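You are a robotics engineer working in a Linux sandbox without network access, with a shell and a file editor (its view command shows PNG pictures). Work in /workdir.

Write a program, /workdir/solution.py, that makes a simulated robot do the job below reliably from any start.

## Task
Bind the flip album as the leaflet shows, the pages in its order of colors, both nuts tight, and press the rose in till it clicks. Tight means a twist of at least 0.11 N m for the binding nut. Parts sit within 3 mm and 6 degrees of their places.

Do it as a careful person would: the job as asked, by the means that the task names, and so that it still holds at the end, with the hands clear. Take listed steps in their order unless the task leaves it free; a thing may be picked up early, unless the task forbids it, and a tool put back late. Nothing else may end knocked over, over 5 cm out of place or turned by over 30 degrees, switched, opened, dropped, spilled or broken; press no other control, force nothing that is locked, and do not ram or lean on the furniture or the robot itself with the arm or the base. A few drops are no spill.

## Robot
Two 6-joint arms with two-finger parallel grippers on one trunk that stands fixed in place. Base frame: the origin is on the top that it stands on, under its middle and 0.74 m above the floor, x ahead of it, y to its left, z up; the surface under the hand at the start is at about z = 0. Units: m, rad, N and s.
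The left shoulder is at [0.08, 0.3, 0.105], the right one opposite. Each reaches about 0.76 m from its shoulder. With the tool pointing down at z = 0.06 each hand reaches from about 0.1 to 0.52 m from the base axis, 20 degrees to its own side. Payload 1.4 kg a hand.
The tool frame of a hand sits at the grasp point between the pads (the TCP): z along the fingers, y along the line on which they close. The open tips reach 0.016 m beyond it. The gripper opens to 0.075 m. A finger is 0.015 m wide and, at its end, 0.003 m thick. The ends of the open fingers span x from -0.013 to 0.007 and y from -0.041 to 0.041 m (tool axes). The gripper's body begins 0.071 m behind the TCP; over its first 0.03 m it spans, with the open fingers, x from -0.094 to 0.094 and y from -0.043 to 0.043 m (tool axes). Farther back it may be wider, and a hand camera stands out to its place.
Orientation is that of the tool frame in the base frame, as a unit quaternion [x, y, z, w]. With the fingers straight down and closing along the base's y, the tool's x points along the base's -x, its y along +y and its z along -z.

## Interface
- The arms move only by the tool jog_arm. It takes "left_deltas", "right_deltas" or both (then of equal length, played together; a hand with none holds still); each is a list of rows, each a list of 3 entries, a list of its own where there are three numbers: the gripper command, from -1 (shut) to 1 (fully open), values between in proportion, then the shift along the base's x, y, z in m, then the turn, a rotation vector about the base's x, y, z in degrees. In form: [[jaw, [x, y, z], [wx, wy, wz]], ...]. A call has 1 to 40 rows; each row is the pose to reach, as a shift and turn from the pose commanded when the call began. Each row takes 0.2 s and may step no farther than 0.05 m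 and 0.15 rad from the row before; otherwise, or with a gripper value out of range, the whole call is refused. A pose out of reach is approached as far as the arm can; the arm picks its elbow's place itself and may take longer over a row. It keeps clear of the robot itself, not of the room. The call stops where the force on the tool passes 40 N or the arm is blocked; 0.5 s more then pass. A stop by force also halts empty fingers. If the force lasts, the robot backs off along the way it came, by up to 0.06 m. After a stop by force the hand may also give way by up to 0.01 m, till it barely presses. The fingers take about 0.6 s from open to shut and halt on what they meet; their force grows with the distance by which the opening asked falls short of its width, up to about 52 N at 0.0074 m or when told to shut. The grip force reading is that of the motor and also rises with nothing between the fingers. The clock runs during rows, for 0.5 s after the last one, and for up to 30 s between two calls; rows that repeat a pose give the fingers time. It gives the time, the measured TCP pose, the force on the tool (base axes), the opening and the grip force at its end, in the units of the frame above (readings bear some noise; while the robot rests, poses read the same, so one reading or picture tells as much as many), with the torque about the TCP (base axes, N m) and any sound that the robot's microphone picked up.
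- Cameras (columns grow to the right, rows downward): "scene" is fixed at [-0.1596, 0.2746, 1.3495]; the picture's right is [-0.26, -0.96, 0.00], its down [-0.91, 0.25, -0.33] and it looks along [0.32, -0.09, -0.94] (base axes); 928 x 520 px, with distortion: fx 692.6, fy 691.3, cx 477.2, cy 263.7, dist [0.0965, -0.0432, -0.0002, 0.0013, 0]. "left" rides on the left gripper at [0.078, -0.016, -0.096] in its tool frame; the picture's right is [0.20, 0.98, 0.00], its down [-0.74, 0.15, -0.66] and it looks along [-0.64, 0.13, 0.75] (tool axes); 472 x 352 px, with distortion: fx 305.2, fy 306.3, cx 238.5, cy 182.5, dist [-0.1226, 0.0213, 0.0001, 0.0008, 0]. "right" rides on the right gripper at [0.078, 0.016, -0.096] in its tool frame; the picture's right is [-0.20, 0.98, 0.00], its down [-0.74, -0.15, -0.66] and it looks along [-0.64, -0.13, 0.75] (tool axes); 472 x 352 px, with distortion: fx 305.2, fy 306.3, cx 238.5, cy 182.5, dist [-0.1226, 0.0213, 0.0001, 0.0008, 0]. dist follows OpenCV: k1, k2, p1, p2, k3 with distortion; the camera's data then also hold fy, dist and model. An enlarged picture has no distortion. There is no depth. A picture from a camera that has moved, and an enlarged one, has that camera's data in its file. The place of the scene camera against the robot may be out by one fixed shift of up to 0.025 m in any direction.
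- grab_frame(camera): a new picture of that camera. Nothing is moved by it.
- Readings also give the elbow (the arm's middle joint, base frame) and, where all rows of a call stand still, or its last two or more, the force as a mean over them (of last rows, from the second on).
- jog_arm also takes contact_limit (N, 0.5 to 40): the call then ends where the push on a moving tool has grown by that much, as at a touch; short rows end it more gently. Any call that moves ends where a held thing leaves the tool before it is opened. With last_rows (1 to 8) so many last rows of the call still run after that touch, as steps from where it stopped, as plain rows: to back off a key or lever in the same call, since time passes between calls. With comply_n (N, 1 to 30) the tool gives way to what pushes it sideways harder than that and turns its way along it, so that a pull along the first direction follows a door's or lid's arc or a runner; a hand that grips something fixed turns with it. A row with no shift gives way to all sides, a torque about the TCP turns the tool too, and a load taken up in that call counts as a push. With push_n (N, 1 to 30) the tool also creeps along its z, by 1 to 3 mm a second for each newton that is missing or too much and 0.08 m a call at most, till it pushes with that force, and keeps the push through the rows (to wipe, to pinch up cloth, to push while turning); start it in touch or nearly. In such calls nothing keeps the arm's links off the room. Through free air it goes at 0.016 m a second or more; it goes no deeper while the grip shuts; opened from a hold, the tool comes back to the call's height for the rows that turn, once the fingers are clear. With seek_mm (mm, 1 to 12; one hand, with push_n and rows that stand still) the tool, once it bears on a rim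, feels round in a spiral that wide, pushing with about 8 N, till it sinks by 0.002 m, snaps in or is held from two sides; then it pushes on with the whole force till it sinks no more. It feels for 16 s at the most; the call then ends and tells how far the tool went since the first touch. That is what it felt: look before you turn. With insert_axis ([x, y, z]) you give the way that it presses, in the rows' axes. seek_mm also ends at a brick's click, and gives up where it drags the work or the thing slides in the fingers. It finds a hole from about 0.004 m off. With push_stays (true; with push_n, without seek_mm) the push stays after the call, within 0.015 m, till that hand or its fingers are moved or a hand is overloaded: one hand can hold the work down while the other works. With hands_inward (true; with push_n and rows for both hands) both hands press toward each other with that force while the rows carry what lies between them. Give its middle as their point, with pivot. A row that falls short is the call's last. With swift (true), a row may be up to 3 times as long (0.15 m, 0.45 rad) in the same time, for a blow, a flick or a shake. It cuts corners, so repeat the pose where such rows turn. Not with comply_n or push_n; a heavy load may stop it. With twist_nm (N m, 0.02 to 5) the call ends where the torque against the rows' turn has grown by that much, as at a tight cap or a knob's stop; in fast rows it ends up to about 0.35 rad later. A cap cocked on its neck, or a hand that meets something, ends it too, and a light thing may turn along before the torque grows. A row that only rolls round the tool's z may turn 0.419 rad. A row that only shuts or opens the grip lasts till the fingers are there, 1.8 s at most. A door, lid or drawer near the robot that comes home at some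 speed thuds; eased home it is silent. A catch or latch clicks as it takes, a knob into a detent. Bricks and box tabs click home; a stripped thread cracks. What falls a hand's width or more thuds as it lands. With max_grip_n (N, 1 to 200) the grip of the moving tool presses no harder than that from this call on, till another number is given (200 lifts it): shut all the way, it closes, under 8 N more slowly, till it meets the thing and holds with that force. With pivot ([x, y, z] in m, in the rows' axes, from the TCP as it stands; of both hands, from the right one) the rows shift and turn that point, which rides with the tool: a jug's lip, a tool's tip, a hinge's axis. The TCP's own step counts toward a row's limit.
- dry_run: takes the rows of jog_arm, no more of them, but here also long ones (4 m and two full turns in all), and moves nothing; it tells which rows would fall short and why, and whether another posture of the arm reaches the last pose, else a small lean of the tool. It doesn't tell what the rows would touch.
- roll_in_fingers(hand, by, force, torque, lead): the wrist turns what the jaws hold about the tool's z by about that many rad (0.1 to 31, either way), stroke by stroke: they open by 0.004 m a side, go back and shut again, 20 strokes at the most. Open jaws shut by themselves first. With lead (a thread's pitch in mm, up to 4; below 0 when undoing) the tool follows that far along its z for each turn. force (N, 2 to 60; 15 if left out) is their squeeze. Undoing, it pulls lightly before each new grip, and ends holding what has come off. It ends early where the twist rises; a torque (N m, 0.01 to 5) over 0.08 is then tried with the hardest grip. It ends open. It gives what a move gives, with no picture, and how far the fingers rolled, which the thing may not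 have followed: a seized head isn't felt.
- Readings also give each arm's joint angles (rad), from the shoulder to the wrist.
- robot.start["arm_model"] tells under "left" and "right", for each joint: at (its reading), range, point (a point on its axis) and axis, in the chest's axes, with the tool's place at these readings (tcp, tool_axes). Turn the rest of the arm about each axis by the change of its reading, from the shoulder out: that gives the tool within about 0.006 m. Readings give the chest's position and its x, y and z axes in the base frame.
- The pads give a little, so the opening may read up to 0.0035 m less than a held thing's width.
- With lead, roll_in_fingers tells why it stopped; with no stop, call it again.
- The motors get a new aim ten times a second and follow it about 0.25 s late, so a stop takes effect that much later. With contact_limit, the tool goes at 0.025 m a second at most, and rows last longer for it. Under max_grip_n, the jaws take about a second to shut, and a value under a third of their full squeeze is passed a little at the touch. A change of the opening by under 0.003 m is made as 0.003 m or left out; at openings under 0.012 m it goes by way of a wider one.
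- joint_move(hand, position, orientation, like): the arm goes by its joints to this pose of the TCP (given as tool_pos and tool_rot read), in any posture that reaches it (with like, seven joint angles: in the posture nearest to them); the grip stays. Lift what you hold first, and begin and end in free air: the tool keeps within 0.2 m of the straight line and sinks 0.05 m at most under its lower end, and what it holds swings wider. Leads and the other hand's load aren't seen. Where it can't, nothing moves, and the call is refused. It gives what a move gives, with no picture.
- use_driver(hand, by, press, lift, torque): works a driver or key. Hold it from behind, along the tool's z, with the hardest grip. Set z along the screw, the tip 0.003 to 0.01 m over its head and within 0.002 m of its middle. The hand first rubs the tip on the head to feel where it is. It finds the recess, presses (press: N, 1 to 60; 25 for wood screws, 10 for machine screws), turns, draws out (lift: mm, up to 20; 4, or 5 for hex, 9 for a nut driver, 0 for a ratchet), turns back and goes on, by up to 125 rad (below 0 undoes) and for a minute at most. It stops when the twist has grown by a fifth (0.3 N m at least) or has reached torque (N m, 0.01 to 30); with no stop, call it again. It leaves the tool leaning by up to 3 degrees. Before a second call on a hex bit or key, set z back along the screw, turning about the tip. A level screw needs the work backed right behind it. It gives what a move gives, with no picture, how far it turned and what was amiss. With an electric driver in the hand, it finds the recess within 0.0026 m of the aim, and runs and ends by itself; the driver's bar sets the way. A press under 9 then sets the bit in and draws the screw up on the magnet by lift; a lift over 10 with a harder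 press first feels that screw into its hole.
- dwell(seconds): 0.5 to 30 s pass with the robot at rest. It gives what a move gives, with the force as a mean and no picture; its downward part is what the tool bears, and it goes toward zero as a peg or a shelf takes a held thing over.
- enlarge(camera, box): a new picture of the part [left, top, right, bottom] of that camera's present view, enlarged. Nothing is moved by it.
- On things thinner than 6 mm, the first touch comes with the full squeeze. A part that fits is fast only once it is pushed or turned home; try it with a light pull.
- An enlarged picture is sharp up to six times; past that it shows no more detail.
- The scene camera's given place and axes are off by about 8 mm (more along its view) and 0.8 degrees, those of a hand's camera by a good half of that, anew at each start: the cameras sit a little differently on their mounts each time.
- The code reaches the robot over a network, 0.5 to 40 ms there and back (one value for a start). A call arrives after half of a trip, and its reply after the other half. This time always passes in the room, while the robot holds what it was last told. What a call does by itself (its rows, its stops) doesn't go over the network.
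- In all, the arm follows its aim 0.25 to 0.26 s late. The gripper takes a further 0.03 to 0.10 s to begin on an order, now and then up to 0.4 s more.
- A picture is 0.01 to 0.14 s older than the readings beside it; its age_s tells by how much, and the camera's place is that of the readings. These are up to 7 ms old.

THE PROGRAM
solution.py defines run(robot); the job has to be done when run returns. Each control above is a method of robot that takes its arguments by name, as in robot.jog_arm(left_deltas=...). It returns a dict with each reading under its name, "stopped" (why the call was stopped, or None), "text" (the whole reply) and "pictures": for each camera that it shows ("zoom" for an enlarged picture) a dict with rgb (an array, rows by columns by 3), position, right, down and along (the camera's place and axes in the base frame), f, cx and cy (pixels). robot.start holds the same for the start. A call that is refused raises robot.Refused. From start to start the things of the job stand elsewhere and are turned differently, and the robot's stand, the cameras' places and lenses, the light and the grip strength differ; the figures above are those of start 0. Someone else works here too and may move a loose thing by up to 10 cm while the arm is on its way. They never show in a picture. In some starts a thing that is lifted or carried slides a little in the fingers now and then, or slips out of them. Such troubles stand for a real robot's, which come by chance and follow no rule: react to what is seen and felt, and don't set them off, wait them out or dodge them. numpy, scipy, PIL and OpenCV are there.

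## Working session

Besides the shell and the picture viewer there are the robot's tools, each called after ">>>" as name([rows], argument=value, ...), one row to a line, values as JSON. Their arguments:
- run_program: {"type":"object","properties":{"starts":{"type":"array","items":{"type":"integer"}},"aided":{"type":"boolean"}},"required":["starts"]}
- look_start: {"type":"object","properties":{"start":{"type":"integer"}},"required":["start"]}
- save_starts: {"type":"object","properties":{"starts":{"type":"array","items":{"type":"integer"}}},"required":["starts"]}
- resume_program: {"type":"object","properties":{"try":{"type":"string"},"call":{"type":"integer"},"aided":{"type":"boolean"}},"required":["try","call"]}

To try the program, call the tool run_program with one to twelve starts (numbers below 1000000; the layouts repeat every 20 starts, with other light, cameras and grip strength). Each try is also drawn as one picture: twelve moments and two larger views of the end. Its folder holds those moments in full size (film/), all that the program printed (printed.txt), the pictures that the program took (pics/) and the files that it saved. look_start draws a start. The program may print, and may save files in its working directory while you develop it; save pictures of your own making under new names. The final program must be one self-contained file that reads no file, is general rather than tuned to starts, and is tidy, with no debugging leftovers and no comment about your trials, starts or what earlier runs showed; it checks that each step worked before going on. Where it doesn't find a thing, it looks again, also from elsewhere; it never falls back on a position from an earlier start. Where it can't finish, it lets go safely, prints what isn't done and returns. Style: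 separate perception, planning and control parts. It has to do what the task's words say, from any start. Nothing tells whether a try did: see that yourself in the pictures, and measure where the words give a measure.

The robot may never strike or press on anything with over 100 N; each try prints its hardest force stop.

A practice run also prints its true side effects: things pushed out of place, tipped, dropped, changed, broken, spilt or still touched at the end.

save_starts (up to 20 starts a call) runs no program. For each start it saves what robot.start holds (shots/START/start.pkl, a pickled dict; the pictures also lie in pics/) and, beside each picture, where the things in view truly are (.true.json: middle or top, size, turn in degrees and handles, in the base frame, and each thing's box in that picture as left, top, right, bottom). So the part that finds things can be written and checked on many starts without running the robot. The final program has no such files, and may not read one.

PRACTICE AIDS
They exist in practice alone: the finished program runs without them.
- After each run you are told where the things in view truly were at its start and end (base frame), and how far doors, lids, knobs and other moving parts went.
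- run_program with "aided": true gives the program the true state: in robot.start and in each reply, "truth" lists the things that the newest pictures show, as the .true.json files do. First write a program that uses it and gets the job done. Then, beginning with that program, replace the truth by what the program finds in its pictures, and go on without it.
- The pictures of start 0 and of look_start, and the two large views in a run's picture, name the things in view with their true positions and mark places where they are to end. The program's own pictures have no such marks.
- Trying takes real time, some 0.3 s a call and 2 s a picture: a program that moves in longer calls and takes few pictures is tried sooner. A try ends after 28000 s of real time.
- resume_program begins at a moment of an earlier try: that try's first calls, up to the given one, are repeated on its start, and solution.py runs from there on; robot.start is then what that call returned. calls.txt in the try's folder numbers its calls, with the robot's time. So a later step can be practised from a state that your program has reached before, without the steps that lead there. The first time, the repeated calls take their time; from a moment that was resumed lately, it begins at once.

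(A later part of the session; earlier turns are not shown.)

```bash
cd /workdir && cat src/a_geometry.py src/b_parts.py
```

```text
"""Binds the flip album: stacks spacers, pages and cover on the posts, tightens both nuts, presses the rose in.

Parts of this file: geometry, part models, perception, calibration, planning, control, the job.
Poses are 4 x 4 matrices in metres. The world frame has the table top at z = 0.
"""
import copy
import functools
import weakref

import cv2
import numpy as np
from scipy.spatial.transform import Rotation

# ---------------------------------------------------------------------------------------------- geometry

MM = 1e-3
DEG = np.pi / 180
EX, EY, EZ = np.eye(3)


def turn(vector):
    return cv2.Rodrigues(np.asarray(vector, float))[0]


def turn_vector(rotation):
    axis = np.array([rotation[2, 1] - rotation[1, 2], rotation[0, 2] - rotation[2, 0], rotation[1, 0] - rotation[0, 1]])
    cosine, sine = (np.trace(rotation) - 1) / 2, np.sqrt(axis @ axis) / 2
    if cosine < -0.99:
        return Rotation.from_matrix(rotation).as_rotvec()
    return axis / 2 * (np.arctan2(sine, cosine) / sine if sine > 1e-9 else 1.0)


def pose(rotation=None, position=(0, 0, 0)):
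    result = np.eye(4)
    if rotation is not None:
        result[:3, :3] = rotation
    result[:3, 3] = position
    return result


def flat_pose(x, y, z, yaw):
    return pose(turn(EZ * yaw), (x, y, z))


def inverse(p):
    return pose(p[:3, :3].T, -p[:3, :3].T @ p[:3, 3])


def apply(p, points):
    return np.asarray(points, float) @ p[:3, :3].T + p[:3, 3]


def shifted(p, offset):
    return pose(p[:3, :3], p[:3, 3] + offset)


def raised(p, height):
    return shifted(p, EZ * height)


def pose_from(vector):
    return pose(turn(vector[3:]), vector[:3])


def pose_vector(p):
    return np.r_[p[:3, 3], turn_vector(p[:3, :3])]


def between(a, b, part):
    rotation = turn(turn_vector(b[:3, :3] @ a[:3, :3].T) * part) @ a[:3, :3]
    return pose(rotation, a[:3, 3] + (b[:3, 3] - a[:3, 3]) * part)


def gap_between(a, b, lever=0.04):
    gap = pose_vector(inverse(a) @ b)
    return length(np.r_[gap[:3], gap[3:] * lever])


def nearest_rotation(matrix):
    u, _, vt = np.linalg.svd(matrix)
    return u @ vt


def yaw_of(p):
    return np.arctan2(p[1, 0], p[0, 0])


def tilt_of(p):
    return np.arccos(np.clip(p[2, 2], -1, 1))


def levelled(p, z=None):
    return flat_pose(p[0, 3], p[1, 3], p[2, 3] if z is None else z, yaw_of(p))


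def wrap(angle):
    return (angle + np.pi) % (2 * np.pi) - np.pi


def unit(vector):
    return vector / (np.linalg.norm(vector, axis=-1, keepdims=True) + 1e-12)


def length(vector):
    return float(np.linalg.norm(vector))


def skew(v):
    return np.array([[0, -v[2], v[1]], [v[2], 0, -v[0]], [-v[1], v[0], 0]])


def adjoint(p):
    """Carries a small motion (shift, turn) from the frame p to the frame that p is given in."""
    result = np.zeros((6, 6))
    result[:3, :3] = result[3:, 3:] = p[:3, :3]
    result[:3, 3:] = skew(p[:3, 3]) @ p[:3, :3]
    return result


def pose_information(*spreads):
    return np.diag(1 / np.square(spreads))


# ------------------------------------------------------------------------------------------- part models
# A board's frame lies in the middle of its underside: x along it, y toward its spine, z up.

MAT_TOP = 6 * MM
REST_TOP = 15 * MM
HALF_LENGTH = 65 * MM
HOLE_X = 45 * MM
HOLE_Y = 20 * MM
POST_TOP = 53 * MM
ROSE_HOLE = np.array([40, -10, 4]) * MM
TAB_Y = {"pink": 16, "yellow": 7.25, "green": -1.5, "blue": -10.25, "purple": -19}


class Edges:
    """Groups of points on the edges of a board, each with the direction in which the board's own colour lies."""

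    def __init__(self, groups):
        rows = np.vstack(groups)
        self.points = rows[:, :3] * MM
        self.inward = np.c_[rows[:, 3:5], np.zeros(len(rows))]
        self.wall = rows[:, 5] * MM
        self.on_print = rows[:, 6] > 0
        self.group = np.concatenate([np.full(len(group), index) for index, group in enumerate(groups)])
        self.weight = np.sqrt(15 / np.bincount(self.group))[self.group] * np.where(self.on_print, 0.6, 1.0)

    @staticmethod
    def line(a, b, z, inward, wall=0.0, on_print=False):
        a, b = np.array(a, float), np.array(b, float)
        count = max(6, int(length(b - a) / 2.5))
        along = (np.arange(count)[:, None] + 0.5) / count
        return np.c_[a + (b - a) * along, np.tile([z, *inward, wall, on_print], (count, 1))]

    @staticmethod
    def box(x0, x1, y0, y1, z, corner, colour_inside=True, **more):
        s = 1 if colour_inside else -1
        return [Edges.line((x0 + corner, y0), (x1 - corner, y0), z, (0, s), **more),
                Edges.line((x0 + corner, y1), (x1 - corner, y1), z, (0, -s), **more),
                Edges.line((x0, y0 + corner), (x0, y1 - corner), z, (s, 0), **more),
                Edges.line((x1, y0 + corner), (x1, y1 - corner), z, (-s, 0), **more)]

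    @staticmethod
    def hole(x, y, radius, z):
        angle = np.arange(14) * 2 * np.pi / 14
        out = np.c_[np.cos(angle), np.sin(angle)]
        return [np.c_[out * radius + (x, y), np.full(14, z), out, np.zeros((14, 2))]]


def patch(xs, ys, z):
    return np.array([(x, y, z) for x in xs for y in ys], float).reshape(-1, 3) * MM


class Board:
    """A flat part: cover, page or spacer. Sizes are given in mm.

    Besides its edges it has points that show its colour and, on a cover, points that lie on light paper.
    """

    def __init__(self, name, colour, half_width, thickness, panel=0.0):
        self.name, self.colour = name, colour
        self.half_width, self.thickness, self.height = half_width * MM, thickness * MM, (thickness + panel) * MM
        self.hole_y = 0.0 if name == "spacer" else HOLE_Y
        top = thickness + panel + 0.5
        groups = Edges.box(-65, 65, -half_width, half_width, thickness, 1.5 if name == "spacer" else 5, wall=thickness)
        self.coloured, self.light = patch(range(-30, 31, 10), [self.hole_y / MM], thickness), patch([], [], 0)
        if name != "back":
            groups += Edges.hole(-45, self.hole_y / MM, 2.9, thickness) + Edges.hole(45, self.hole_y / MM, 2.9, thickness)
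        if name in TAB_Y:
            groups[3] = groups[3][np.abs(groups[3][:, 1] - TAB_Y[name]) > 7.5]
            groups += Edges.box(-54.3, 54.3, -21.95, 6.3, top, 2, on_print=True)
            groups += Edges.box(-56, 56, -23.8, 8.05, top, 2, False, wall=panel, on_print=True)
            self.coloured = np.vstack([self.coloured, patch((-20, -17, 17, 20), (-17, -14, -2, 1), top)])
        elif name == "back":
            groups += Edges.box(-56, 56, -23.8, 8.05, top, 2, False, wall=panel, on_print=True)
            self.light = patch((-52, -20, -17, 17, 20, 52), (-18, 2), top)
        elif name == "front":
            groups += Edges.hole(40, -10, 3.2, thickness)
            groups += Edges.box(-57.1, 19.1, -20.05, 2.15, top, 3, False, on_print=True)
            self.coloured = np.vstack([self.coloured, patch((25, 57), (-18, -8, 2), thickness)])
            self.light = patch(range(-50, 15, 9), (-18, 0), top)
        self.edges = Edges(groups)
        self.bounds = np.array([(-65, -half_width, 0), (73 if name in TAB_Y else 65, half_width, thickness + panel)]) * MM

    def corners(self, margin=0.0):
        x, y = HALF_LENGTH + margin, self.half_width + margin
        return np.array([(sx * x, sy * y, z) for z in (0, self.thickness) for sx in (-1, 1) for sy in (-1, 1)])

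    def match(self, view, seen, reach, place=None, hidden=None):
        return match_board(view, self, seen, reach, place, hidden)

    def is_clear(self, view, seen, fit):
        return fit.share > 0.8 and fit.count > 60 and fit.spread < 1.0 * MM and looks_right(view, self, seen)

    def holes(self):
        return np.array([(x, self.hole_y, 0) for x in (-HOLE_X, HOLE_X)])


BOARDS = {board.name: board for board in (
    Board("back", "red", 28, 4, 4), Board("front", "red", 28, 4), Board("spacer", "wood", 8, 4),
    Board("purple", "purple", 28, 3), Board("pink", "red", 28, 3, 4),
    *(Board(name, name, 28, 3, 4) for name in ("yellow", "green", "blue")))}
```

```bash
cd /workdir && cat src/b_robot.py src/c_view.py
```

```text
# ------------------------------------------------------------------------------------------- robot model

FULL_OPENING = 75 * MM
TIP = 16 * MM
TIP_HALF_WIDTH = 6.5 * MM
POINTING_DOWN = np.diag([-1.0, 1, -1])
# The outline of the finger on the +y side in the tool's frame, with y counted from its pad.
FINGER_OUTLINE = np.array([(8, 22.1, -50), (7.6, 6.8, -12.1), (6.7, 2.5, 16), (6.7, 0, 16), (-6.4, -0.3, 16),
                           (-53.9, 2.2, -38)]) * MM
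# Cross sections of a finger: z, x from, x to, y from, y to.
FINGER_SECTIONS = np.array([(16, -6.5, 6.7, 0, 2.6), (-12, -31, 7.6, 0, 7), (-53, -60, 8, 2, 25),
                            (-72, -60, 8, 2, 25)]) * MM
PALM = np.array([(x, y, z) for x in (-60, 8) for y in (-75, 75) for z in (-80, -67)]) * MM


def on_finger(points, side, opening):
    return (points + EY * opening / 2) * (1, side, 1)


def section_corners(sections):
    return np.array([(x, y, z) for z, x0, x1, y0, y1 in sections for x in (x0, x1) for y in (y0, y1)])


@functools.lru_cache(maxsize=64)
def hand_points(opening):
    """Points on the fingers, the gripper's body and the camera, in the tool's frame."""
    heights = np.array([16, 12, 7, 0, -8, -18, -30, -42, -56]) * MM
    sections = np.stack([np.interp(-heights, -FINGER_SECTIONS[:, 0], column) for column in FINGER_SECTIONS.T], 1)
    finger = np.array([(x, y, z) for z, x0, x1, y0, y1 in sections
                       for x in np.linspace(x0, x1, 2 + int((x1 - x0) / 0.012)) for y in (y0, y1)])
    body = np.array([(x, y, z) for x in (-85, -55, -25, 10) for y in (-50, 0, 50) for z in (-71, -130)]) * MM
    camera = np.array([(x, y, z) for x in (55, 100) for y in (-38, 0, 38) for z in (-80, -125)]) * MM
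    return np.vstack([on_finger(finger, -1, opening), on_finger(finger, 1, opening), body, camera])


def hand_rotation(heading, tilt=0.0):
    """Fingers down, camera looking toward the heading; with a tilt the fingers point that way, too."""
    return turn(EZ * heading) @ turn(-EY * tilt) @ POINTING_DOWN


class Chain:
    """An arm's kinematics as its readings have it."""

    USED = [0, 1, 3, 4, 5, 6]
    LINK_MASSES = np.array([1.4, 1.0, 0.4, 0.4, 0.7])

    def __init__(self, start, side):
        model, chest = start["arm_model"][side], np.array(start["chest position"])
        self.rest = np.array(model["at"])[self.USED]
        self.low, self.high = np.array(model["range"])[self.USED].T
        self.points = np.array(model["point"])[self.USED] + chest
        self.axes = unit(np.array(model["axis"])[self.USED])
        self.tool = pose(nearest_rotation(np.array(model["tool_axes"]).T), np.array(model["tcp"]) + chest)
        self.screws = np.zeros((6, 4, 4))
        for screw, axis, point in zip(self.screws, self.axes, self.points):
            screw[:3, :3], screw[:3, 3] = skew(axis), np.cross(point, axis)

    def frames(self, joints):
        """The tool's pose, and a point on each joint's axis with its direction."""
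        angles = (joints - self.rest)[:, None, None]
        links = np.eye(4) + np.sin(angles) * self.screws + (1 - np.cos(angles)) * (self.screws @ self.screws)
        for index in range(1, 6):
            links[index] = links[index - 1] @ links[index]
        points = np.einsum("jab,jb->ja", links[:, :3, :3], self.points) + links[:, :3, 3]
        return links[5] @ self.tool, points, np.einsum("jab,jb->ja", links[:, :3, :3], self.axes)

    def hand(self, joints):
        return self.frames(joints)[0]

    def weight_torques(self, joints):
        tool, p, axes = self.frames(joints)
        centres = np.array([(p[1] + p[2]) / 2, (p[2] + p[3]) / 2, p[3], p[4], (p[5] + tool[:3, 3]) / 2])
        carried = (np.arange(5) >= np.arange(6)[:, None] - 1) * self.LINK_MASSES
        levers = carried @ centres - carried.sum(1)[:, None] * p
        return 9.8 * (levers[:, 0] * axes[:, 1] - levers[:, 1] * axes[:, 0])

    def margin(self, joints):
        return float(np.minimum(joints - self.low, self.high - joints).min())

    def nearest(self, goal, joints, lever=0.1, spare=0.03):
        """The joint angles that bring the hand nearest to a goal, and by how much it misses.

        The lever turns errors of rotation into lengths; a short one lets the hand lean to get there.
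        """
        weights, low, high = np.repeat([1.0, lever], 3), self.low + spare, self.high - spare
        joints = np.clip(joints, low, high)
        for _ in range(40):
            hand, points, axes = self.frames(joints)
            error = weights * np.r_[goal[:3, 3] - hand[:3, 3], turn_vector(goal[:3, :3] @ hand[:3, :3].T)]
            slopes = np.c_[np.cross(axes, hand[:3, 3] - points), axes].T * weights[:, None]
            damping = np.eye(6) * (1e-9 + 0.002 * length(error) * lever)
            step = np.linalg.solve(slopes.T @ slopes + damping, slopes.T @ error)
            slopes[:, ((joints <= low) & (step < 0)) | ((joints >= high) & (step > 0))] = 0
            step = np.linalg.solve(slopes.T @ slopes + damping, slopes.T @ error)
            if np.abs(step).max() < 2e-5:
                break
            joints = np.clip(joints + step * min(1.0, 0.4 / np.abs(step).max()), low, high)
        return joints, length(error)

    def solve(self, goal, spare=0.03):
        """The joint angles for a pose of the hand, or None."""
        seed = np.array([-self.bearing(goal[:3, 3]), 0.2, 1.8, 1.0, np.pi / 2, 0.0])
        seed[5] = wrap(yaw_of(goal) - yaw_of(self.hand(seed)))
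        joints, miss = self.nearest(goal, seed, spare=spare)
        return joints if miss < 0.3 * MM else None

    def bearing(self, point):
        return np.arctan2(point[1] - self.points[0, 1], point[0] - self.points[0, 0])

    def radius(self, point):
        return length(point[:2] - self.points[0, :2])

    def around(self, radius, bearing, z=0.0):
        return np.array([*(self.points[0, :2] + radius * np.array([np.cos(bearing), np.sin(bearing)])), z])


class CalibratedChain(Chain):
    """The arm as it truly stands: base, joint zeros, sag under its own weight and hand are all a little off."""

    USUAL = np.r_[np.zeros(12), np.repeat([0.04, 1.15], 3) * DEG, 0, 0, 1.5 * MM, np.zeros(3)]
    SPREAD = np.r_[np.repeat([5 * MM, 0.7 * DEG], 3), np.repeat([1.2, 2.5], 3) * DEG,
                   np.repeat([0.03, 0.3], 3) * DEG, np.repeat([1.2 * MM, 0.4 * DEG], 3)]

    def __init__(self, start, side):
        super().__init__(start, side)
        self.plain = Chain(start, side)
        self.adopt(self.USUAL)

    def adopt(self, errors):
        self.errors = errors
        self.base, self.flange = pose_from(errors[:6]), pose_from(errors[18:])

    def frames(self, joints):
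        sag = self.errors[12:18] * self.plain.weight_torques(joints)
        tool, points, axes = self.plain.frames(joints + self.errors[6:12] + sag)
        return self.base @ tool @ self.flange, apply(self.base, points), axes @ self.base[:3, :3].T

    def sensitivity(self, joints):
        """The hand's pose, and its small motion in the world for a change of each of the errors."""
        hand, points, axes = self.frames(joints)
        screws = np.c_[np.cross(points, axes), axes].T
        return hand, np.hstack([np.eye(6), screws, screws * self.plain.weight_torques(joints), adjoint(hand)])


# -------------------------------------------------------------------------------------------- perception

# Hue with its spread in degrees, least saturation, least chroma.
COLOURS = {"red": (350, 24, 0.22, 0.07), "yellow": (49, 11, 0.40, 0.16),
           "green": (110, 38, 0.20, 0.08), "blue": (213, 16, 0.29, 0.13), "purple": (275, 26, 0.22, 0.08),
           "wood": (32, 11, 0.32, 0.11), "brass": (41, 13, 0.48, 0.08)}


def hue_saturation_value(colours):
    hsv = cv2.cvtColor(np.asarray(colours, np.float32).reshape(1, -1, 3) / 255, cv2.COLOR_RGB2HSV)
    return np.moveaxis(hsv.reshape(np.shape(colours)), -1, 0)


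def ramp(values, middle, width):
    return np.clip((values - middle) / width + 0.5, 0, 1)


def colour_score(colours, name):
    hue, spread, saturation, chroma = COLOURS[name]
    h, s, v = hue_saturation_value(colours)
    off = np.abs((h - hue + 180) % 360 - 180)
    return ramp(-off, -spread, 0.6 * spread) * ramp(s, saturation, 0.1) * ramp(s * v, chroma, 0.6 * chroma)


class View:
    """One picture with its lens, the camera's pose in the world and a mask of what the hand hides."""

    def __init__(self, picture, camera=None):
        self.rgb = np.ascontiguousarray(picture["rgb"])
        self.image = self.rgb.astype(np.float32)
        self.height, self.width = self.rgb.shape[:2]
        self.focal = np.array([picture["f"], picture.get("fy", picture["f"])], float)
        self.centre = np.array([picture["cx"], picture["cy"]], float)
        self.dist = np.array(picture.get("dist", np.zeros(5)), float)
        axes = nearest_rotation(np.array([picture["right"], picture["down"], picture["along"]], float).T)
        self.reported = pose(axes, picture["position"])
        self.camera = self.reported if camera is None else camera
        self.hidden = np.zeros((self.height, self.width), np.uint8)
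        self.joints, self.opening = None, FULL_OPENING

    def pixels(self, points):
        """Projects points given in the camera's frame."""
        depth = np.maximum(points[..., 2], 1e-3)
        x, y = points[..., 0] / depth, points[..., 1] / depth
        k1, k2, p1, p2, k3 = self.dist
        r2 = np.minimum(x * x + y * y, 1.6)
        gain = 1 + r2 * (k1 + r2 * (k2 + r2 * k3))
        bent = np.stack([x * gain + 2 * p1 * x * y + p2 * (r2 + 2 * x * x),
                         y * gain + p1 * (r2 + 2 * y * y) + 2 * p2 * x * y], -1)
        return bent * self.focal + self.centre

    def project(self, points):
        return self.pixels(apply(inverse(self.camera), points))

    def rays(self, pixels):
        """Unit rays in the camera's frame."""
        lens = np.array([[self.focal[0], 0, self.centre[0]], [0, self.focal[1], self.centre[1]], [0, 0, 1]])
        flat = cv2.undistortPoints(np.asarray(pixels, float).reshape(-1, 1, 2), lens, self.dist)[:, 0]
        return unit(np.c_[flat, np.ones(len(flat))])

    def on_plane(self, pixels, z):
        rays = self.rays(pixels) @ self.camera[:3, :3].T
        return self.camera[:3, 3] + rays * ((z - self.camera[2, 3]) / np.minimum(rays[:, 2], -1e-3))[:, None]

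    def sample(self, pixels, image=None):
        image = self.image if image is None else image
        grid = pixels.reshape(len(pixels), -1, 2).astype(np.float32)
        values = cv2.remap(image, grid[..., 0], grid[..., 1], cv2.INTER_LINEAR, borderMode=cv2.BORDER_REPLICATE)
        return values.reshape(pixels.shape[:-1] + image.shape[2:])

    def shows(self, pixels, border=4, hidden=None):
        hidden = self.hidden if hidden is None else hidden
        u, v = pixels[..., 0], pixels[..., 1]
        inside = (u > border) & (u < self.width - 1 - border) & (v > border) & (v < self.height - 1 - border)
        return inside & (hidden[np.clip(v, 0, self.height - 1).astype(int), np.clip(u, 0, self.width - 1).astype(int)] == 0)

    def hide(self, points, margin=3, mask=None):
        """Masks the convex hull of points given in the camera's frame."""
        mask = self.hidden if mask is None else mask
        hull = cv2.convexHull(np.clip(self.pixels(points), -4000, 4000).round().astype(np.int32))
        cv2.fillConvexPoly(mask, hull, 1)
        cv2.polylines(mask, [hull], True, 1, 2 * margin + 1)

    def hide_fingers(self, mount):
        self.hidden[:] = 0
        pieces = [on_finger(section_corners(FINGER_SECTIONS[index:index + 2]), side, self.opening)
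                  for index in range(len(FINGER_SECTIONS) - 1) for side in (-1, 1)]
        for piece in pieces + [PALM]:
            self.hide(apply(inverse(mount), piece))


def edge_profiles(view, pixels, normals, reach):
    """Colours across edges in steps of half a pixel, from 3 pixels before the reach to 3 beyond it."""
    steps = np.arange(-reach - 3, reach + 3.01, 0.5)
    along = np.c_[-normals[:, 1], normals[:, 0]]
    grid = (pixels[:, None, None] + steps[None, :, None, None] * normals[:, None, None]
            + np.array([-1, 0, 1])[None, None, :, None] * along[:, None, None])
    return view.sample(grid).mean(2)


def strongest_edges(profiles, likeness, reach):
    """Offset and strength of the clearest step in each profile that has the wanted colour just before it."""
    slope = np.linalg.norm(profiles[:, 2:] - profiles[:, :-2], axis=2)
    offsets = np.arange(-reach, reach + 0.01, 0.5)
    step = slope[:, 5:-5]
    score = (np.minimum(step, 30) + 0.02 * step) * likeness[:, 3:-9] * np.exp(-0.5 * (offsets / reach) ** 2)
    rows, best = np.arange(len(score))[:, None], score.argmax(1) + 5
    for _ in range(2):
        best = np.clip(best + slope[rows, best[:, None] + [-1, 0, 1]].argmax(1) - 1, 3, slope.shape[1] - 4)
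    peak = slope[rows, best[:, None] + np.arange(-3, 4)]
    peak = np.maximum(peak - 0.5 * peak[:, 3:4], 0)
    return (best - 5) * 0.5 - reach + peak @ (np.arange(-3, 4) * 0.5) / (peak.sum(1) + 1e-6), score.max(1)


def colour_likeness(colours, wanted):
    """Near 1 for the wanted colour, also in shade."""
    ratio = np.log(colours + 12) - np.log(wanted + 12)
    shade = ratio.mean(-1)
    return np.exp(-((ratio - shade[..., None]) ** 2).sum(-1) / 0.22 ** 2 - (shade / 0.7) ** 2)


class Matches:
    """Model points with the picture edges found for them. Points of one edge form a group."""

    def __init__(self, points, targets, normals, weights, expected, groups=None):
        self.points, self.targets, self.normals = points, targets, normals
        self.weights, self.expected = weights, expected
        self.groups = np.zeros(len(points), int) if groups is None else groups

    @staticmethod
    def joined(many):
        fields = [np.concatenate([getattr(part, field) for part in many])
                  for field in ("points", "targets", "normals", "weights", "expected")]
        return Matches(*fields, np.concatenate([part.groups + 20 * index for index, part in enumerate(many)]))

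    def errors(self, view, seen):
        return ((self.targets - view.pixels(apply(seen, self.points))) * self.normals).sum(1)

    def slopes(self, view, seen):
        """How each error falls with a small shift and turn of the model in its own frame."""
        moved = view.pixels(apply(seen, self.points + np.vstack([np.zeros(3), np.eye(3) * 1e-5])[:, None]))
        shift = ((moved[1:] - moved[0]) * self.normals).sum(2).T / 1e-5
        return np.c_[shift, np.cross(self.points, shift)]


def match_board(view, board, seen, reach, place=None, hidden=None):
    """Looks for the edges of a board that lies at place within a model which the camera sees at seen."""
    place = np.eye(4) if place is None else place
    edges, where = board.edges, seen @ place
    toward = inverse(where)[:3, 3] - edges.points
    pixels, ahead, inside, foot = view.pixels(apply(where, edges.points + np.stack(
        [0 * edges.inward, np.cross(EZ, edges.inward) * 1e-4, edges.inward * 1e-4, -np.outer(edges.wall, EZ)])))
    normals = unit(ahead - pixels)[:, ::-1] * (-1, 1)
    normals *= -np.sign(((inside - pixels) * normals).sum(1))[:, None]
    wall_width = ((foot - pixels) * normals).sum(1) * np.where(edges.on_print, -1, 1)
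    expected = (view.shows(pixels, hidden=hidden) & (toward[:, 2] > 0.15 * np.linalg.norm(toward, axis=1))
                & ~(edges.on_print & (wall_width > 0.5)))
    colours = view.sample((pixels - normals * (reach / 2 + 2.5))[:, None])[:, 0]
    plain = expected & ~edges.on_print & (colour_score(colours, board.colour) > 0.3)
    weights, offsets = np.zeros((2, len(pixels)))
    if plain.sum() >= 6:
        profiles = edge_profiles(view, pixels, normals, reach)
        offsets, strength = strongest_edges(profiles, colour_likeness(profiles, np.median(colours[plain], 0)), reach)
        weights = edges.weight * np.where(wall_width > 0.5, 0.3, 1.0) * (expected & (strength > 2.5))
    return Matches(apply(place, edges.points), pixels + normals * offsets[:, None], normals, weights, expected, edges.group)


class Fit:
    """A model's pose in the camera's frame, with how well the picture bears it out."""

    def __init__(self, view, seen, matches, model):
        self.view, self.seen, self.matches, self.model = view, seen, matches, model
        self.errors = matches.errors(view, seen)
        self.good = (matches.weights > 0) & (np.abs(self.errors) < 0.9)
        self.count = int(self.good.sum())
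        self.extent = self.count / len(self.good)
        shown = np.bincount(matches.groups, matches.expected)
        found = np.bincount(matches.groups, self.good)
        self.share = float((found / np.maximum(shown, 8)).sum() / max(np.minimum(shown / 8, 1).sum(), 1))
        slopes = matches.slopes(view, seen)
        self.information = slopes.T @ (slopes * (matches.weights * self.good)[:, None]) / EDGE_NOISE ** 2
        flat = np.ix_([0, 1, 5], [0, 1, 5])
        self.spread = float(np.sqrt(np.linalg.inv((self.information + LOOSE_PRIOR)[flat]).diagonal() @ [1, 1, 0.05 ** 2]))

    @property
    def world(self):
        return self.view.camera @ self.seen


EDGE_NOISE = 0.7
LOOSE_PRIOR = pose_information(0.03, 0.03, 0.03, 0.15, 0.15, 0.3)


def fit_edges(view, match, seen, reaches, prior=None, information=LOOSE_PRIOR, model=None):
    """Moves a model till its edges lie on those in the picture. match(seen, reach) finds the edges."""
    prior = seen if prior is None else prior
    for reach in reaches:
        matches = match(seen, reach)
        if not matches.weights.any():
            break
        for scale in (reach, 0.6 * reach, 0.4 * reach):
            errors, slopes = matches.errors(view, seen), matches.slopes(view, seen)
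            weights = matches.weights / (1 + (errors / scale) ** 2) ** 2 / EDGE_NOISE ** 2
            pull = slopes.T @ (weights * errors) + information @ pose_vector(inverse(seen) @ prior)
            seen = seen @ pose_from(np.linalg.solve(slopes.T @ (slopes * weights[:, None]) + information, pull))
    return Fit(view, seen, matches, model)


def fit_board(view, board, seen, reaches=(8, 5, 3, 2), **prior):
    return fit_edges(view, lambda at, reach: match_board(view, board, at, reach), seen, reaches, model=board, **prior)
```

```bash
cd /workdir && cat src/d_boards.py src/e_calibration.py src/e_world.py
```

```text
def finger_edges(view, seen, opening):
    """Points on the outline of both fingers, with their pixels and outward normals."""
    spans = ((0.1, 0.9, 14), (0.1, 0.88, 9), (0.45, 0.55, 2), (0.25, 0.8, 4), (0.1, 0.75, 16))
    segment = np.concatenate([np.full(span[2], index) for index, span in enumerate(spans)])
    along = np.concatenate([np.linspace(*span) for span in spans])[:, None]
    steps = np.diff(FINGER_OUTLINE, axis=0)[segment]
    points, ahead = (np.vstack([on_finger(FINGER_OUTLINE[segment] + steps * (along + extra), side, opening)
                                for side in (-1, 1)]) for extra in (0, 0.01))
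    pixels = view.pixels(apply(seen, points))
    tangents = unit(view.pixels(apply(seen, ahead)) - pixels)
    return points, pixels, np.c_[tangents[:, 1], -tangents[:, 0]] * np.repeat([1, -1], len(segment))[:, None]


def locate_mount(views, given):
    """The camera's true pose on the hand, from the dark fingers before the blend of many backgrounds."""
    blend = copy.copy(views[0])
    blend.image = np.mean([view.image for view in views], 0)
    blend.hidden = np.zeros_like(blend.hidden)
    grey = np.log(blend.image.mean(2) + 10)
    points, pixels, normals = finger_edges(blend, inverse(given), blend.opening)
    shifts = np.mgrid[-14:14.1, -14:14.1, -14:14.1:2].reshape(3, -1).T * MM
    moved = blend.pixels(apply(inverse(given), points + shifts[:, None]))
    contrast = blend.sample(moved + 2 * normals, grey) - blend.sample(moved - 2 * normals, grey)

    def match(seen, reach):
        points, pixels, normals = finger_edges(blend, seen, blend.opening)
        profiles = edge_profiles(blend, pixels, normals, reach)
        darkness = profiles.mean(2).min(1, keepdims=True) + 10
        offsets, strength = strongest_edges(profiles, (darkness / (profiles.mean(2) + 10)) ** 2, reach)
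        shown = blend.shows(pixels) & (pixels[:, 1] < 0.8 * blend.height)
        return Matches(points, pixels + normals * offsets[:, None], normals, 1.0 * (shown & (strength > 2.5)), shown)

    seen = inverse(given) @ pose(None, shifts[np.minimum(contrast, 0.5).sum(1).argmax()])
    return fit_edges(blend, match, seen, (4, 3, 2), information=pose_information(*np.repeat([0.01, 0.4 * DEG], 3)))


class Plan:
    """A picture laid flat on a level plane."""

    STEP = 2 * MM
    RANGE = 0.42

    def __init__(self, view, z):
        self.view, self.z = view, z
        cells = np.arange(-self.RANGE, self.RANGE, 5 * self.STEP)
        points = self.points(view.camera[0, 3] + cells, view.camera[1, 3] + cells)
        shown = points[self.shown(points)]
        low, high = (shown.min(0) - 0.04, shown.max(0) + 0.04) if len(shown) else (np.zeros(3), np.full(3, 0.1))
        self.grid = self.points(np.arange(low[0], high[0], self.STEP), np.arange(low[1], high[1], self.STEP))
        self.known = self.shown(self.grid)
        self.colours = view.sample(view.project(self.grid))

    def points(self, xs, ys):
        x, y = np.meshgrid(xs, ys)
        return np.stack([x, y, np.full_like(x, self.z)], -1)

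    def shown(self, points):
        local = apply(inverse(self.view.camera), points)
        distance = np.linalg.norm(local, axis=-1)
        return (local[..., 2] > 0.62 * distance) & (distance < self.RANGE) & self.view.shows(self.view.pixels(local))


@functools.lru_cache(maxsize=None)
def board_stencil(half_width, degrees):
    """Weights on a plan's cells: positive on a board's rim, less so within, negative around it."""
    x, y = np.meshgrid(*[np.arange(-39, 40) * Plan.STEP] * 2)
    cosine, sine = np.cos(degrees * DEG), np.sin(degrees * DEG)
    inside = np.minimum(HALF_LENGTH - np.abs(x * cosine + y * sine), half_width - np.abs(y * cosine - x * sine))
    weights = np.where(inside > 9 * MM, 0.15, np.clip(inside / (2 * MM), -1, 1)) * (inside > -7 * MM)
    return (weights / np.abs(weights).sum()).astype(np.float32)


def board_guesses(plan, board, count):
    """Likely poses of a board by its colour and outline."""
    score = ((2 * colour_score(plan.colours, board.colour) - 1) * plan.known).astype(np.float32)
    if (score > 0).sum() < 80:
        return []
    angles = range(0, 180, 5)
    fits = np.array([cv2.filter2D(score, -1, board_stencil(board.half_width, angle), borderType=cv2.BORDER_CONSTANT)
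                     for angle in angles])
    best, guesses = fits.max(0), []
    while len(guesses) < count and best.max() > 0.33:
        cell = np.unravel_index(best.argmax(), best.shape)
        guess = flat_pose(*plan.grid[cell][:2], plan.z - board.thickness, angles[fits[(slice(None), *cell)].argmax()] * DEG)
        local = np.abs(apply(inverse(guess), plan.grid))
        best[(local[..., 0] < HALF_LENGTH) & (local[..., 1] < 2 * board.half_width + 6 * MM)] = 0
        guesses.append(guess)
    return guesses


def looks_right(view, board, seen):
    """Whether the colours within the outline are those of the board."""
    for points, wanted in ((board.coloured, True), (board.light, False)):
        pixels = view.pixels(apply(seen, points))
        pixels = pixels[view.shows(pixels)]
        if len(pixels) > 2 and np.mean((colour_score(view.sample(pixels[:, None]), board.colour) > 0.2) == wanted) < 0.65:
            return False
    return True


def is_clear(fit):
    return fit.share > 0.84 and fit.extent > 0.4 and fit.spread < 1.0 * MM and looks_right(fit.view, fit.model, fit.seen)


def lying_prior(slack):
    """How far a board on the table is taken to be from a guess; slack is for an arm not yet calibrated."""
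    return pose_information(0.02, 0.02, 8 * MM * slack, 2.5 * DEG * slack, 2.5 * DEG * slack, 0.3)


def find_boards(view, names, slack=1.0):
    """Fits of those of the named boards that a picture shows clearly."""
    plan, guesses, found = Plan(view, 0.015), {}, []
    for board in (BOARDS[name] for name in names):
        if board.colour not in guesses:
            guesses[board.colour] = board_guesses(plan, board, 6 if board.name == "spacer" else 3)
        for guess in guesses[board.colour]:
            for yaw in (0,) if board.name == "spacer" else (0, np.pi):
                seen = inverse(view.camera) @ guess @ flat_pose(0, 0, 0, yaw)
                fit = fit_board(view, board, seen, (9, 6, 4, 2.5, 2), information=lying_prior(slack))
                if is_clear(fit) and abs(fit.world[2, 3] - 0.012) < 0.02 * slack:
                    found.append(fit)
    kept = []
    for fit in sorted(found, key=lambda fit: -fit.share):
        if all(length(fit.world[:3, 3] - other.world[:3, 3]) > 15 * MM for other in kept):
            kept.append(fit)
    return kept


# ------------------------------------------------------------------------------------------- calibration

class Calibration:
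    """Finds the errors of both arms from repeated sightings of boards that lie level at a known height."""

    JITTER = np.diag(np.repeat([0.5 * MM, 0.15 * DEG], 3) ** 2)

    def __init__(self, arms):
        self.arms, self.marks, self.sightings = arms, [], []

    def clear(self):
        self.marks, self.sightings = [], []

    def add(self, arm, fit, z, reach=4 * MM):
        """Notes a sighting; within the reach it counts as one more of a board that was sighted before."""
        place = levelled(fit.world, z)
        for index, (board, mark) in enumerate(self.marks):
            if board is fit.model and length(mark[:3, 3] - place[:3, 3]) < reach:
                break
        else:
            index = len(self.marks)
            self.marks.append([fit.model, place])
        held = arm.mount @ fit.seen
        if fit.model.name == "spacer" and self.marks[index][1][:2, 0] @ place[:2, 0] < 0:
            flip = flat_pose(0, 0, 0, np.pi)
        else:
            flip = np.eye(4)
        own, hand = adjoint(flip), adjoint(inverse(held @ flip))
        spread = own @ np.linalg.inv(fit.information + LOOSE_PRIOR) @ own.T + hand @ self.JITTER @ hand.T
        self.sightings.append((self.arms.index(arm), fit.view.joints, held @ flip, np.linalg.inv(spread), index))

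    def solve(self, scales=(4, 4)):
        """One round for each scale, which is the size in spreads from which a sighting counts as stray."""
        size = len(CalibratedChain.USUAL)
        first_mark = size * len(self.arms)
        prior = np.r_[np.tile(CalibratedChain.SPREAD ** -2, len(self.arms)), np.ones(3 * len(self.marks))]
        for scale in scales:
            normal = np.diag(prior)
            pull = prior * np.r_[np.concatenate([arm.chain.USUAL - arm.chain.errors for arm in self.arms]),
                                 np.zeros(3 * len(self.marks))]
            for arm, joints, held, information, mark in self.sightings:
                hand, slopes = self.arms[arm].chain.sensitivity(joints)
                to_mark = inverse(self.marks[mark][1])
                error = pose_vector(to_mark @ hand @ held)
                slopes = np.c_[adjoint(to_mark) @ slopes, -np.eye(6)[:, [0, 1, 5]]]
                weighted = slopes.T @ information / (1 + error @ information @ error / scale ** 2)
                at = np.r_[arm * size + np.arange(size), first_mark + 3 * mark + np.arange(3)]
                normal[np.ix_(at, at)] += weighted @ slopes
                pull[at] -= weighted @ error
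            step = np.linalg.solve(normal, pull)
            for arm, change in zip(self.arms, step[:first_mark].reshape(-1, size)):
                arm.chain.adopt(arm.chain.errors + change)
            for mark, (x, y, yaw) in zip(self.marks, step[first_mark:].reshape(-1, 3)):
                mark[1] = mark[1] @ flat_pose(x, y, 0, yaw)
        for arm in self.arms:
            for view in arm.views:
                view.camera = arm.chain.hand(view.joints) @ arm.mount


# ------------------------------------------------------------------------------------------- world model

class Thing:
    """A loose part and where it was last seen or put."""

    def __init__(self, model, place):
        self.model, self.place = model, place

    @property
    def position(self):
        return self.place[:3, 3]

    def boxes(self):
        return [(self.place, *self.model.bounds)]

    def points(self):
        """Its extent, in its own frame."""
        low, high = self.model.bounds
        return np.array([(x, y, z) for x in np.linspace(low[0], high[0], 5) for y in (low[1], high[1]) for z in (low[2], high[2])])

    def match(self, view, seen, reach, hidden=None):
        return self.model.match(view, seen, reach, hidden=hidden)

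    def fit(self, view, seen, reaches, hidden=None, **prior):
        return fit_edges(view, lambda at, reach: self.match(view, at, reach, hidden), seen, reaches, model=self.model, **prior)

    def is_clear(self, fit):
        return self.model.is_clear(fit.view, fit.seen, fit)

    def find(self, view, slack=1.0):
        """Poses in the camera's frame at which a picture shows parts of this kind."""
        return [fit.seen for fit in find_boards(view, [self.model.name], slack)]


class Album(Thing):
    """The back cover with the layers that are on its posts."""

    def __init__(self, place):
        super().__init__(BOARDS["back"], place)
        self.layers = [(self.model, np.eye(4))]

    @property
    def top(self):
        return sum(board.thickness for board, _ in self.layers)

    @staticmethod
    def seat(board, z):
        return flat_pose(0, HOLE_Y - board.hole_y, z, 0)

    def add(self, board):
        self.layers.append((board, self.seat(board, self.top)))

    def boxes(self):
        low, high = self.model.bounds
        posts = [(self.place, (x - 6 * MM, HOLE_Y - 3 * MM, 0), (x + 6 * MM, HOLE_Y + 3 * MM, POST_TOP)) for x in (-HOLE_X, HOLE_X)]
        return [(self.place, low, (high[0], high[1], self.top + 4 * MM))] + posts

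    def uppermost_wide(self):
        return self.layers[-2 if self.layers[-1][0].name == "spacer" else -1]

    def match(self, view, seen, reach, hidden=None):
        hidden = (view.hidden if hidden is None else hidden).copy()
        matches = []
        for board, place in self.layers[::-1]:
            matches.append(board.match(view, seen, reach, place, hidden))
            if board.name != "spacer":
                return Matches.joined(matches)
            view.hide(apply(seen @ place, board.corners(0.5 * MM)), 2, hidden)

    def is_clear(self, fit):
        board, place = self.layers[-1]
        return board.is_clear(fit.view, fit.seen @ place, fit)


def fixed_boxes():
    """The robot's own pole and arm bases, and the wall at its right."""
    spans = [((-0.05, -0.045, 0), (0.045, 0.045, 0.6)), ((-1, -1, 0), (1, -0.42, 1))]
    for y in (-0.3, 0.3):
        spans += [((0.02, y - 0.04, 0), (0.105, y + 0.04, 0.15)), ((0.02, y - 0.1, 0), (0.1, y + 0.1, 0.008))]
    return [(np.eye(4), low, high) for low, high in spans]


def rest_boxes(board, place):
    """The two rails on which a board lies."""
    reach = board.half_width + 15 * MM
    return [(place, (x - 5 * MM, -reach, -9 * MM), (x + 5 * MM, reach, -0.5 * MM)) for x in (-30 * MM, 30 * MM)]


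class World:
    def __init__(self):
        self.things, self.fixed = [], fixed_boxes()

    def named(self, name):
        return [thing for thing in self.things if thing.model.name == name]

    def obstacles(self, *left_out):
        return Obstacles(self.fixed + [box for thing in self.things if thing not in left_out for box in thing.boxes()])
```

```bash
cd /workdir && cat src/f_plan.py src/g_control.py
```

```text
# ---------------------------------------------------------------------------------------------- planning

SAFE_HEIGHT = 75 * MM
CLEAR_SIGHT = unit(np.array([0.0, -0.2, 1.0]))


class Obstacles:
    """Boxes that the hand keeps clear of, each given by a pose and its two far corners in that frame."""

    def __init__(self, boxes):
        self.frames = np.array([inverse(place) for place, _, _ in boxes])
        low, high = (np.array([box[index] for box in boxes], float) for index in (1, 2))
        self.middles, self.halves = (low + high) / 2, (high - low) / 2

    def clearance(self, points):
        local = np.einsum("bij,nj->bni", self.frames[:, :3, :3], points) + self.frames[:, None, :3, 3]
        outside = np.abs(local - self.middles[:, None]) - self.halves[:, None]
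        return float((np.linalg.norm(np.maximum(outside, 0), axis=2) + np.minimum(outside.max(2), 0)).min())


def lowest(hand, points):
    return float(apply(hand, points)[:, 2].min())


def joint_line(chain, start, goal, step=0.1):
    count = int(max(np.abs(goal - start).max() / step, length(chain.hand(goal)[:3, 3] - chain.hand(start)[:3, 3]) / 0.03))
    return list(np.linspace(start, goal, count + 2)[1:])


def straight_line(chain, start, goal, step, lever=0.1):
    """Joint angles along a straight line from the joint angles start to the pose goal."""
    first = chain.hand(start)
    count = int(max(length(goal[:3, 3] - first[:3, 3]) / step, length(turn_vector(goal[:3, :3] @ first[:3, :3].T)) / 0.08)) + 1
    path = [start]
    for index in range(1, count + 1):
        path.append(chain.nearest(between(first, goal, index / count), path[-1], lever, spare=0.015)[0])
    return path[1:]


def climb(chain, joints, points, height):
    """The way straight up till all points are above a height. Where the arm ends, the hand leans."""
    path = []
    for _ in range(3):
        hand = chain.hand(joints)
        missing = height - lowest(hand, points)
        if missing < 3 * MM:
            break
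        path += straight_line(chain, joints, raised(hand, missing), 15 * MM, lever=0.02)
        joints = path[-1]
    return path


def route(chain, start, goal, points, obstacles, height=SAFE_HEIGHT):
    """Up, across and down. points are those of the hand and its load in the tool's frame."""
    def room(path):
        hands = [chain.hand(joints) for joints in path]
        return min(min(lowest(hand, points) - height + 20 * MM, obstacles.clearance(apply(hand, points))) for hand in hands)

    routes = []
    for extra in (0, 20 * MM, 45 * MM):
        up, down = [start] + climb(chain, start, points, height + extra), [goal] + climb(chain, goal, points, height + extra)
        middle = (up[-1] + down[-1]) / 2
        over = chain.nearest(pose(chain.hand(middle)[:3, :3], chain.around(0.27, -middle[0], 0.13)), middle, 0.02)[0]
        for across in (joint_line(chain, up[-1], down[-1]),
                       joint_line(chain, up[-1], over) + joint_line(chain, over, down[-1])):
            routes.append((room(across), up[1:] + across + down[-2::-1]))
            if routes[-1][0] > 10 * MM:
                return routes[-1][1]
    return max(routes, key=lambda entry: entry[0])[1]


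def viewpoint(chain, mount, target, distance, roll, points, obstacles, height=SAFE_HEIGHT):
    """Joint angles at which the camera sees a target clear of the fingers, or None."""
    bearing = chain.bearing(target)
    sight = apply(mount, CLEAR_SIGHT * distance)
    options = [(tilt + abs(swing) / 2, tilt, swing) for tilt in range(0, 50, 8) for swing in (0, -25, 25, -50, 50)]
    for _, tilt, swing in sorted(options):
        rotation = hand_rotation(bearing, tilt * DEG) @ turn(-EZ * (roll + swing * DEG))
        hand = pose(rotation, target - rotation @ sight)
        if lowest(hand, points) > height and obstacles.clearance(apply(hand, points)) > 15 * MM:
            joints = chain.solve(hand, spare=0.06)
            if joints is not None:
                return joints
    return None


class Grip:
    """A way to hold a part: the hand's pose in the part's frame, the jaw's openings and the squeeze."""

    def __init__(self, hand, width, opening, force, cost):
        self.hand, self.width, self.opening, self.force, self.cost = hand, width, opening, force, cost


def tips_at(rotation, x, y, z):
    """The hand's pose with the middle of its tips over x, y and their lowest corner at z."""
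    middle = rotation @ (EZ * TIP)
    return pose(rotation, np.array([x, y, z + TIP_HALF_WIDTH * abs(rotation[2, 0])]) - middle)


def board_grips(board, place):
    """Grips across a board's long edges. On a rest the tips reach below it; on the table they stop just above."""
    depth = -2.2 * MM if place[2, 3] > 11 * MM else 0.6 * MM
    width = 2 * board.half_width
    return [Grip(tips_at(hand_rotation(heading, tilt * DEG), 0, 0, depth), width, width + 15 * MM, 12, abs(tilt - 3))
            for tilt in (0, 8, 14, 20, 26, 32, -8, -16) for heading in (0, np.pi)]


def can_work_at(chain, hand, opening, obstacles, lift=15 * MM, room=2.5 * MM):
    """Joint angles for a pose from which the hand can also rise straight, or None."""
    if obstacles.clearance(apply(hand, hand_points(opening))) < room:
        return None
    joints = chain.solve(hand, spare=0.05)
    if joints is None or chain.nearest(raised(hand, lift), joints, spare=0.04)[1] > 0.3 * MM:
        return None
    return joints


def choose_grip(chain, grips, place, obstacles, suits):
    """The cheapest grip with which the arm can take a part at a place and which suits what comes next."""
    for grip in sorted(grips, key=lambda grip: grip.cost):
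        if can_work_at(chain, place @ grip.hand, grip.opening, obstacles) is not None and suits(grip):
            return grip
    return None


# ----------------------------------------------------------------------------------------------- control

class Arm:
    """Moves one arm by its calibrated model, makes up for the friction of its joints and takes its pictures."""

    LAG = np.array([5, 9, 12, 7, 8, 7]) * 1e-3

    def __init__(self, robot, side):
        self.robot, self.side = robot, side
        self.chain = CalibratedChain(robot.start, side)
        self.joints = self.chain.rest
        self.note(robot.start)
        self.given_mount = inverse(self.reading) @ View(robot.start["pictures"][side]).reported
        self.mount = self.given_mount
        self.aim, self.goal, self.sense, self.doubt = self.reading, self.joints, np.zeros(6), 0.9
        self.jaw, self.held = FULL_OPENING, None
        self.views = weakref.WeakSet()

    def note(self, reply):
        self.reply = reply
        self.reading = pose(Rotation.from_quat(reply[self.side + "_tool_rot"]).as_matrix(), reply[self.side + "_tool_pos"])
        self.joints = np.array(reply[self.side + "_joint angles"])[Chain.USED]
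        self.refine_joints()
        self.opening = reply[self.side + "_opening"]
        self.force = np.array(reply[self.side + "_wrist_force"])

    def refine_joints(self):
        self.joints = self.chain.plain.nearest(self.reading, self.joints, spare=-0.1)[0]

    @property
    def hand(self):
        return self.chain.hand(self.joints)

    def look(self):
        view = View(self.robot.grab_frame(camera=self.side)["pictures"][self.side])
        self.reading = view.reported @ inverse(self.given_mount)
        self.refine_joints()
        view.joints, view.opening = self.joints, self.opening
        self.views.add(view)
        self.update(view)
        return view

    def update(self, view):
        view.camera = self.chain.hand(view.joints) @ self.mount
        view.hide_fingers(self.mount)

    def commands(self, path):
        """Poses that lead each joint by its lag, close enough together to be rows."""
        poses = [self.aim]
        for joints in path:
            step = joints - self.goal
            self.sense = np.where(np.abs(step) > 0.0012, np.sign(step), self.sense)
            self.goal = joints
            last, target = poses[-1], self.chain.plain.hand(joints + self.LAG * self.sense)
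            gap = pose_vector(inverse(last) @ target)
            count = int(max(length(gap[:3]) / 0.048, length(gap[3:]) / 0.145)) + 1
            poses += [between(last, target, (index + 1) / count) for index in range(count)]
        return poses[1:]

    def follow(self, path, free=True, **options):
        """Runs through joint angles; tells whether it got to the end without a stop."""
        poses = self.commands(path or [self.goal])
        for first in range(0, len(poses), 40):
            part = poses[first:first + 40]
            rows = [[2 * self.jaw / FULL_OPENING - 1, (p[:3, 3] - self.aim[:3, 3]).tolist(),
                     (turn_vector(p[:3, :3] @ self.aim[:3, :3].T) / DEG).tolist()] for p in part]
            self.note(self.robot.jog_arm(**{self.side + "_deltas": rows}, **options))
            self.aim = part[-1]
            if self.reply["stopped"]:
                self.lose_aim()
                return False
        if free:
            self.aim = between(self.aim, self.chain.plain.hand(self.joints + self.LAG * self.sense), self.doubt)
            self.doubt = max(0.3, 0.6 * self.doubt)
        return True

    def lose_aim(self):
        """The robot has set a new aim by itself; the next free moves will show where."""
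        self.aim, self.goal, self.sense, self.doubt = self.reading, self.joints, np.zeros(6), 0.9

    def rebase(self):
        """Makes the next move start from where the hand is, not from where it was sent."""
        self.goal = self.joints
        self.aim = self.chain.plain.hand(self.joints + self.LAG * self.sense)

    def travel(self, joints, points, obstacles, height=SAFE_HEIGHT):
        return self.follow(route(self.chain, self.goal, joints, points, obstacles, height) + [joints])

    def slide(self, hand, step=10 * MM, lever=0.1, **options):
        return self.follow(straight_line(self.chain, self.goal, hand, step, lever), **options)

    def ease_to(self, hand, run_up=6 * MM):
        """Comes to a pose from above, with every joint already moving the way that it goes on downward."""
        joints = self.chain.nearest(hand, self.goal, spare=0.015)[0]
        above = self.chain.nearest(raised(hand, run_up), joints, spare=0.015)[0]
        sense = np.where(np.abs(joints - above) > 0.002, np.sign(joints - above), 1)
        start = joints - sense * np.maximum(np.abs(joints - above), 0.007)
        lead_in = straight_line(self.chain, self.goal, self.chain.hand(start), 15 * MM)
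        return self.follow(lead_in + list(np.linspace(start, joints, 4)) + [joints])

    def settle(self, hand, tolerance=1.0 * MM, run_up=6 * MM):
        for _ in range(4):
            if not self.ease_to(hand, run_up):
                return False
            if gap_between(self.hand, hand) < tolerance:
                return True
            self.doubt = max(self.doubt, 0.6)
        return gap_between(self.hand, hand) < 3 * tolerance

    def set_jaw(self, opening, force=None):
        self.jaw = float(np.clip(opening, 0, FULL_OPENING))
        row = [2 * self.jaw / FULL_OPENING - 1, [0, 0, 0], [0, 0, 0]]
        options = {} if force is None else {"max_grip_n": force}
        self.note(self.robot.jog_arm(**{self.side + "_deltas": [row] * 3}, **options))
```

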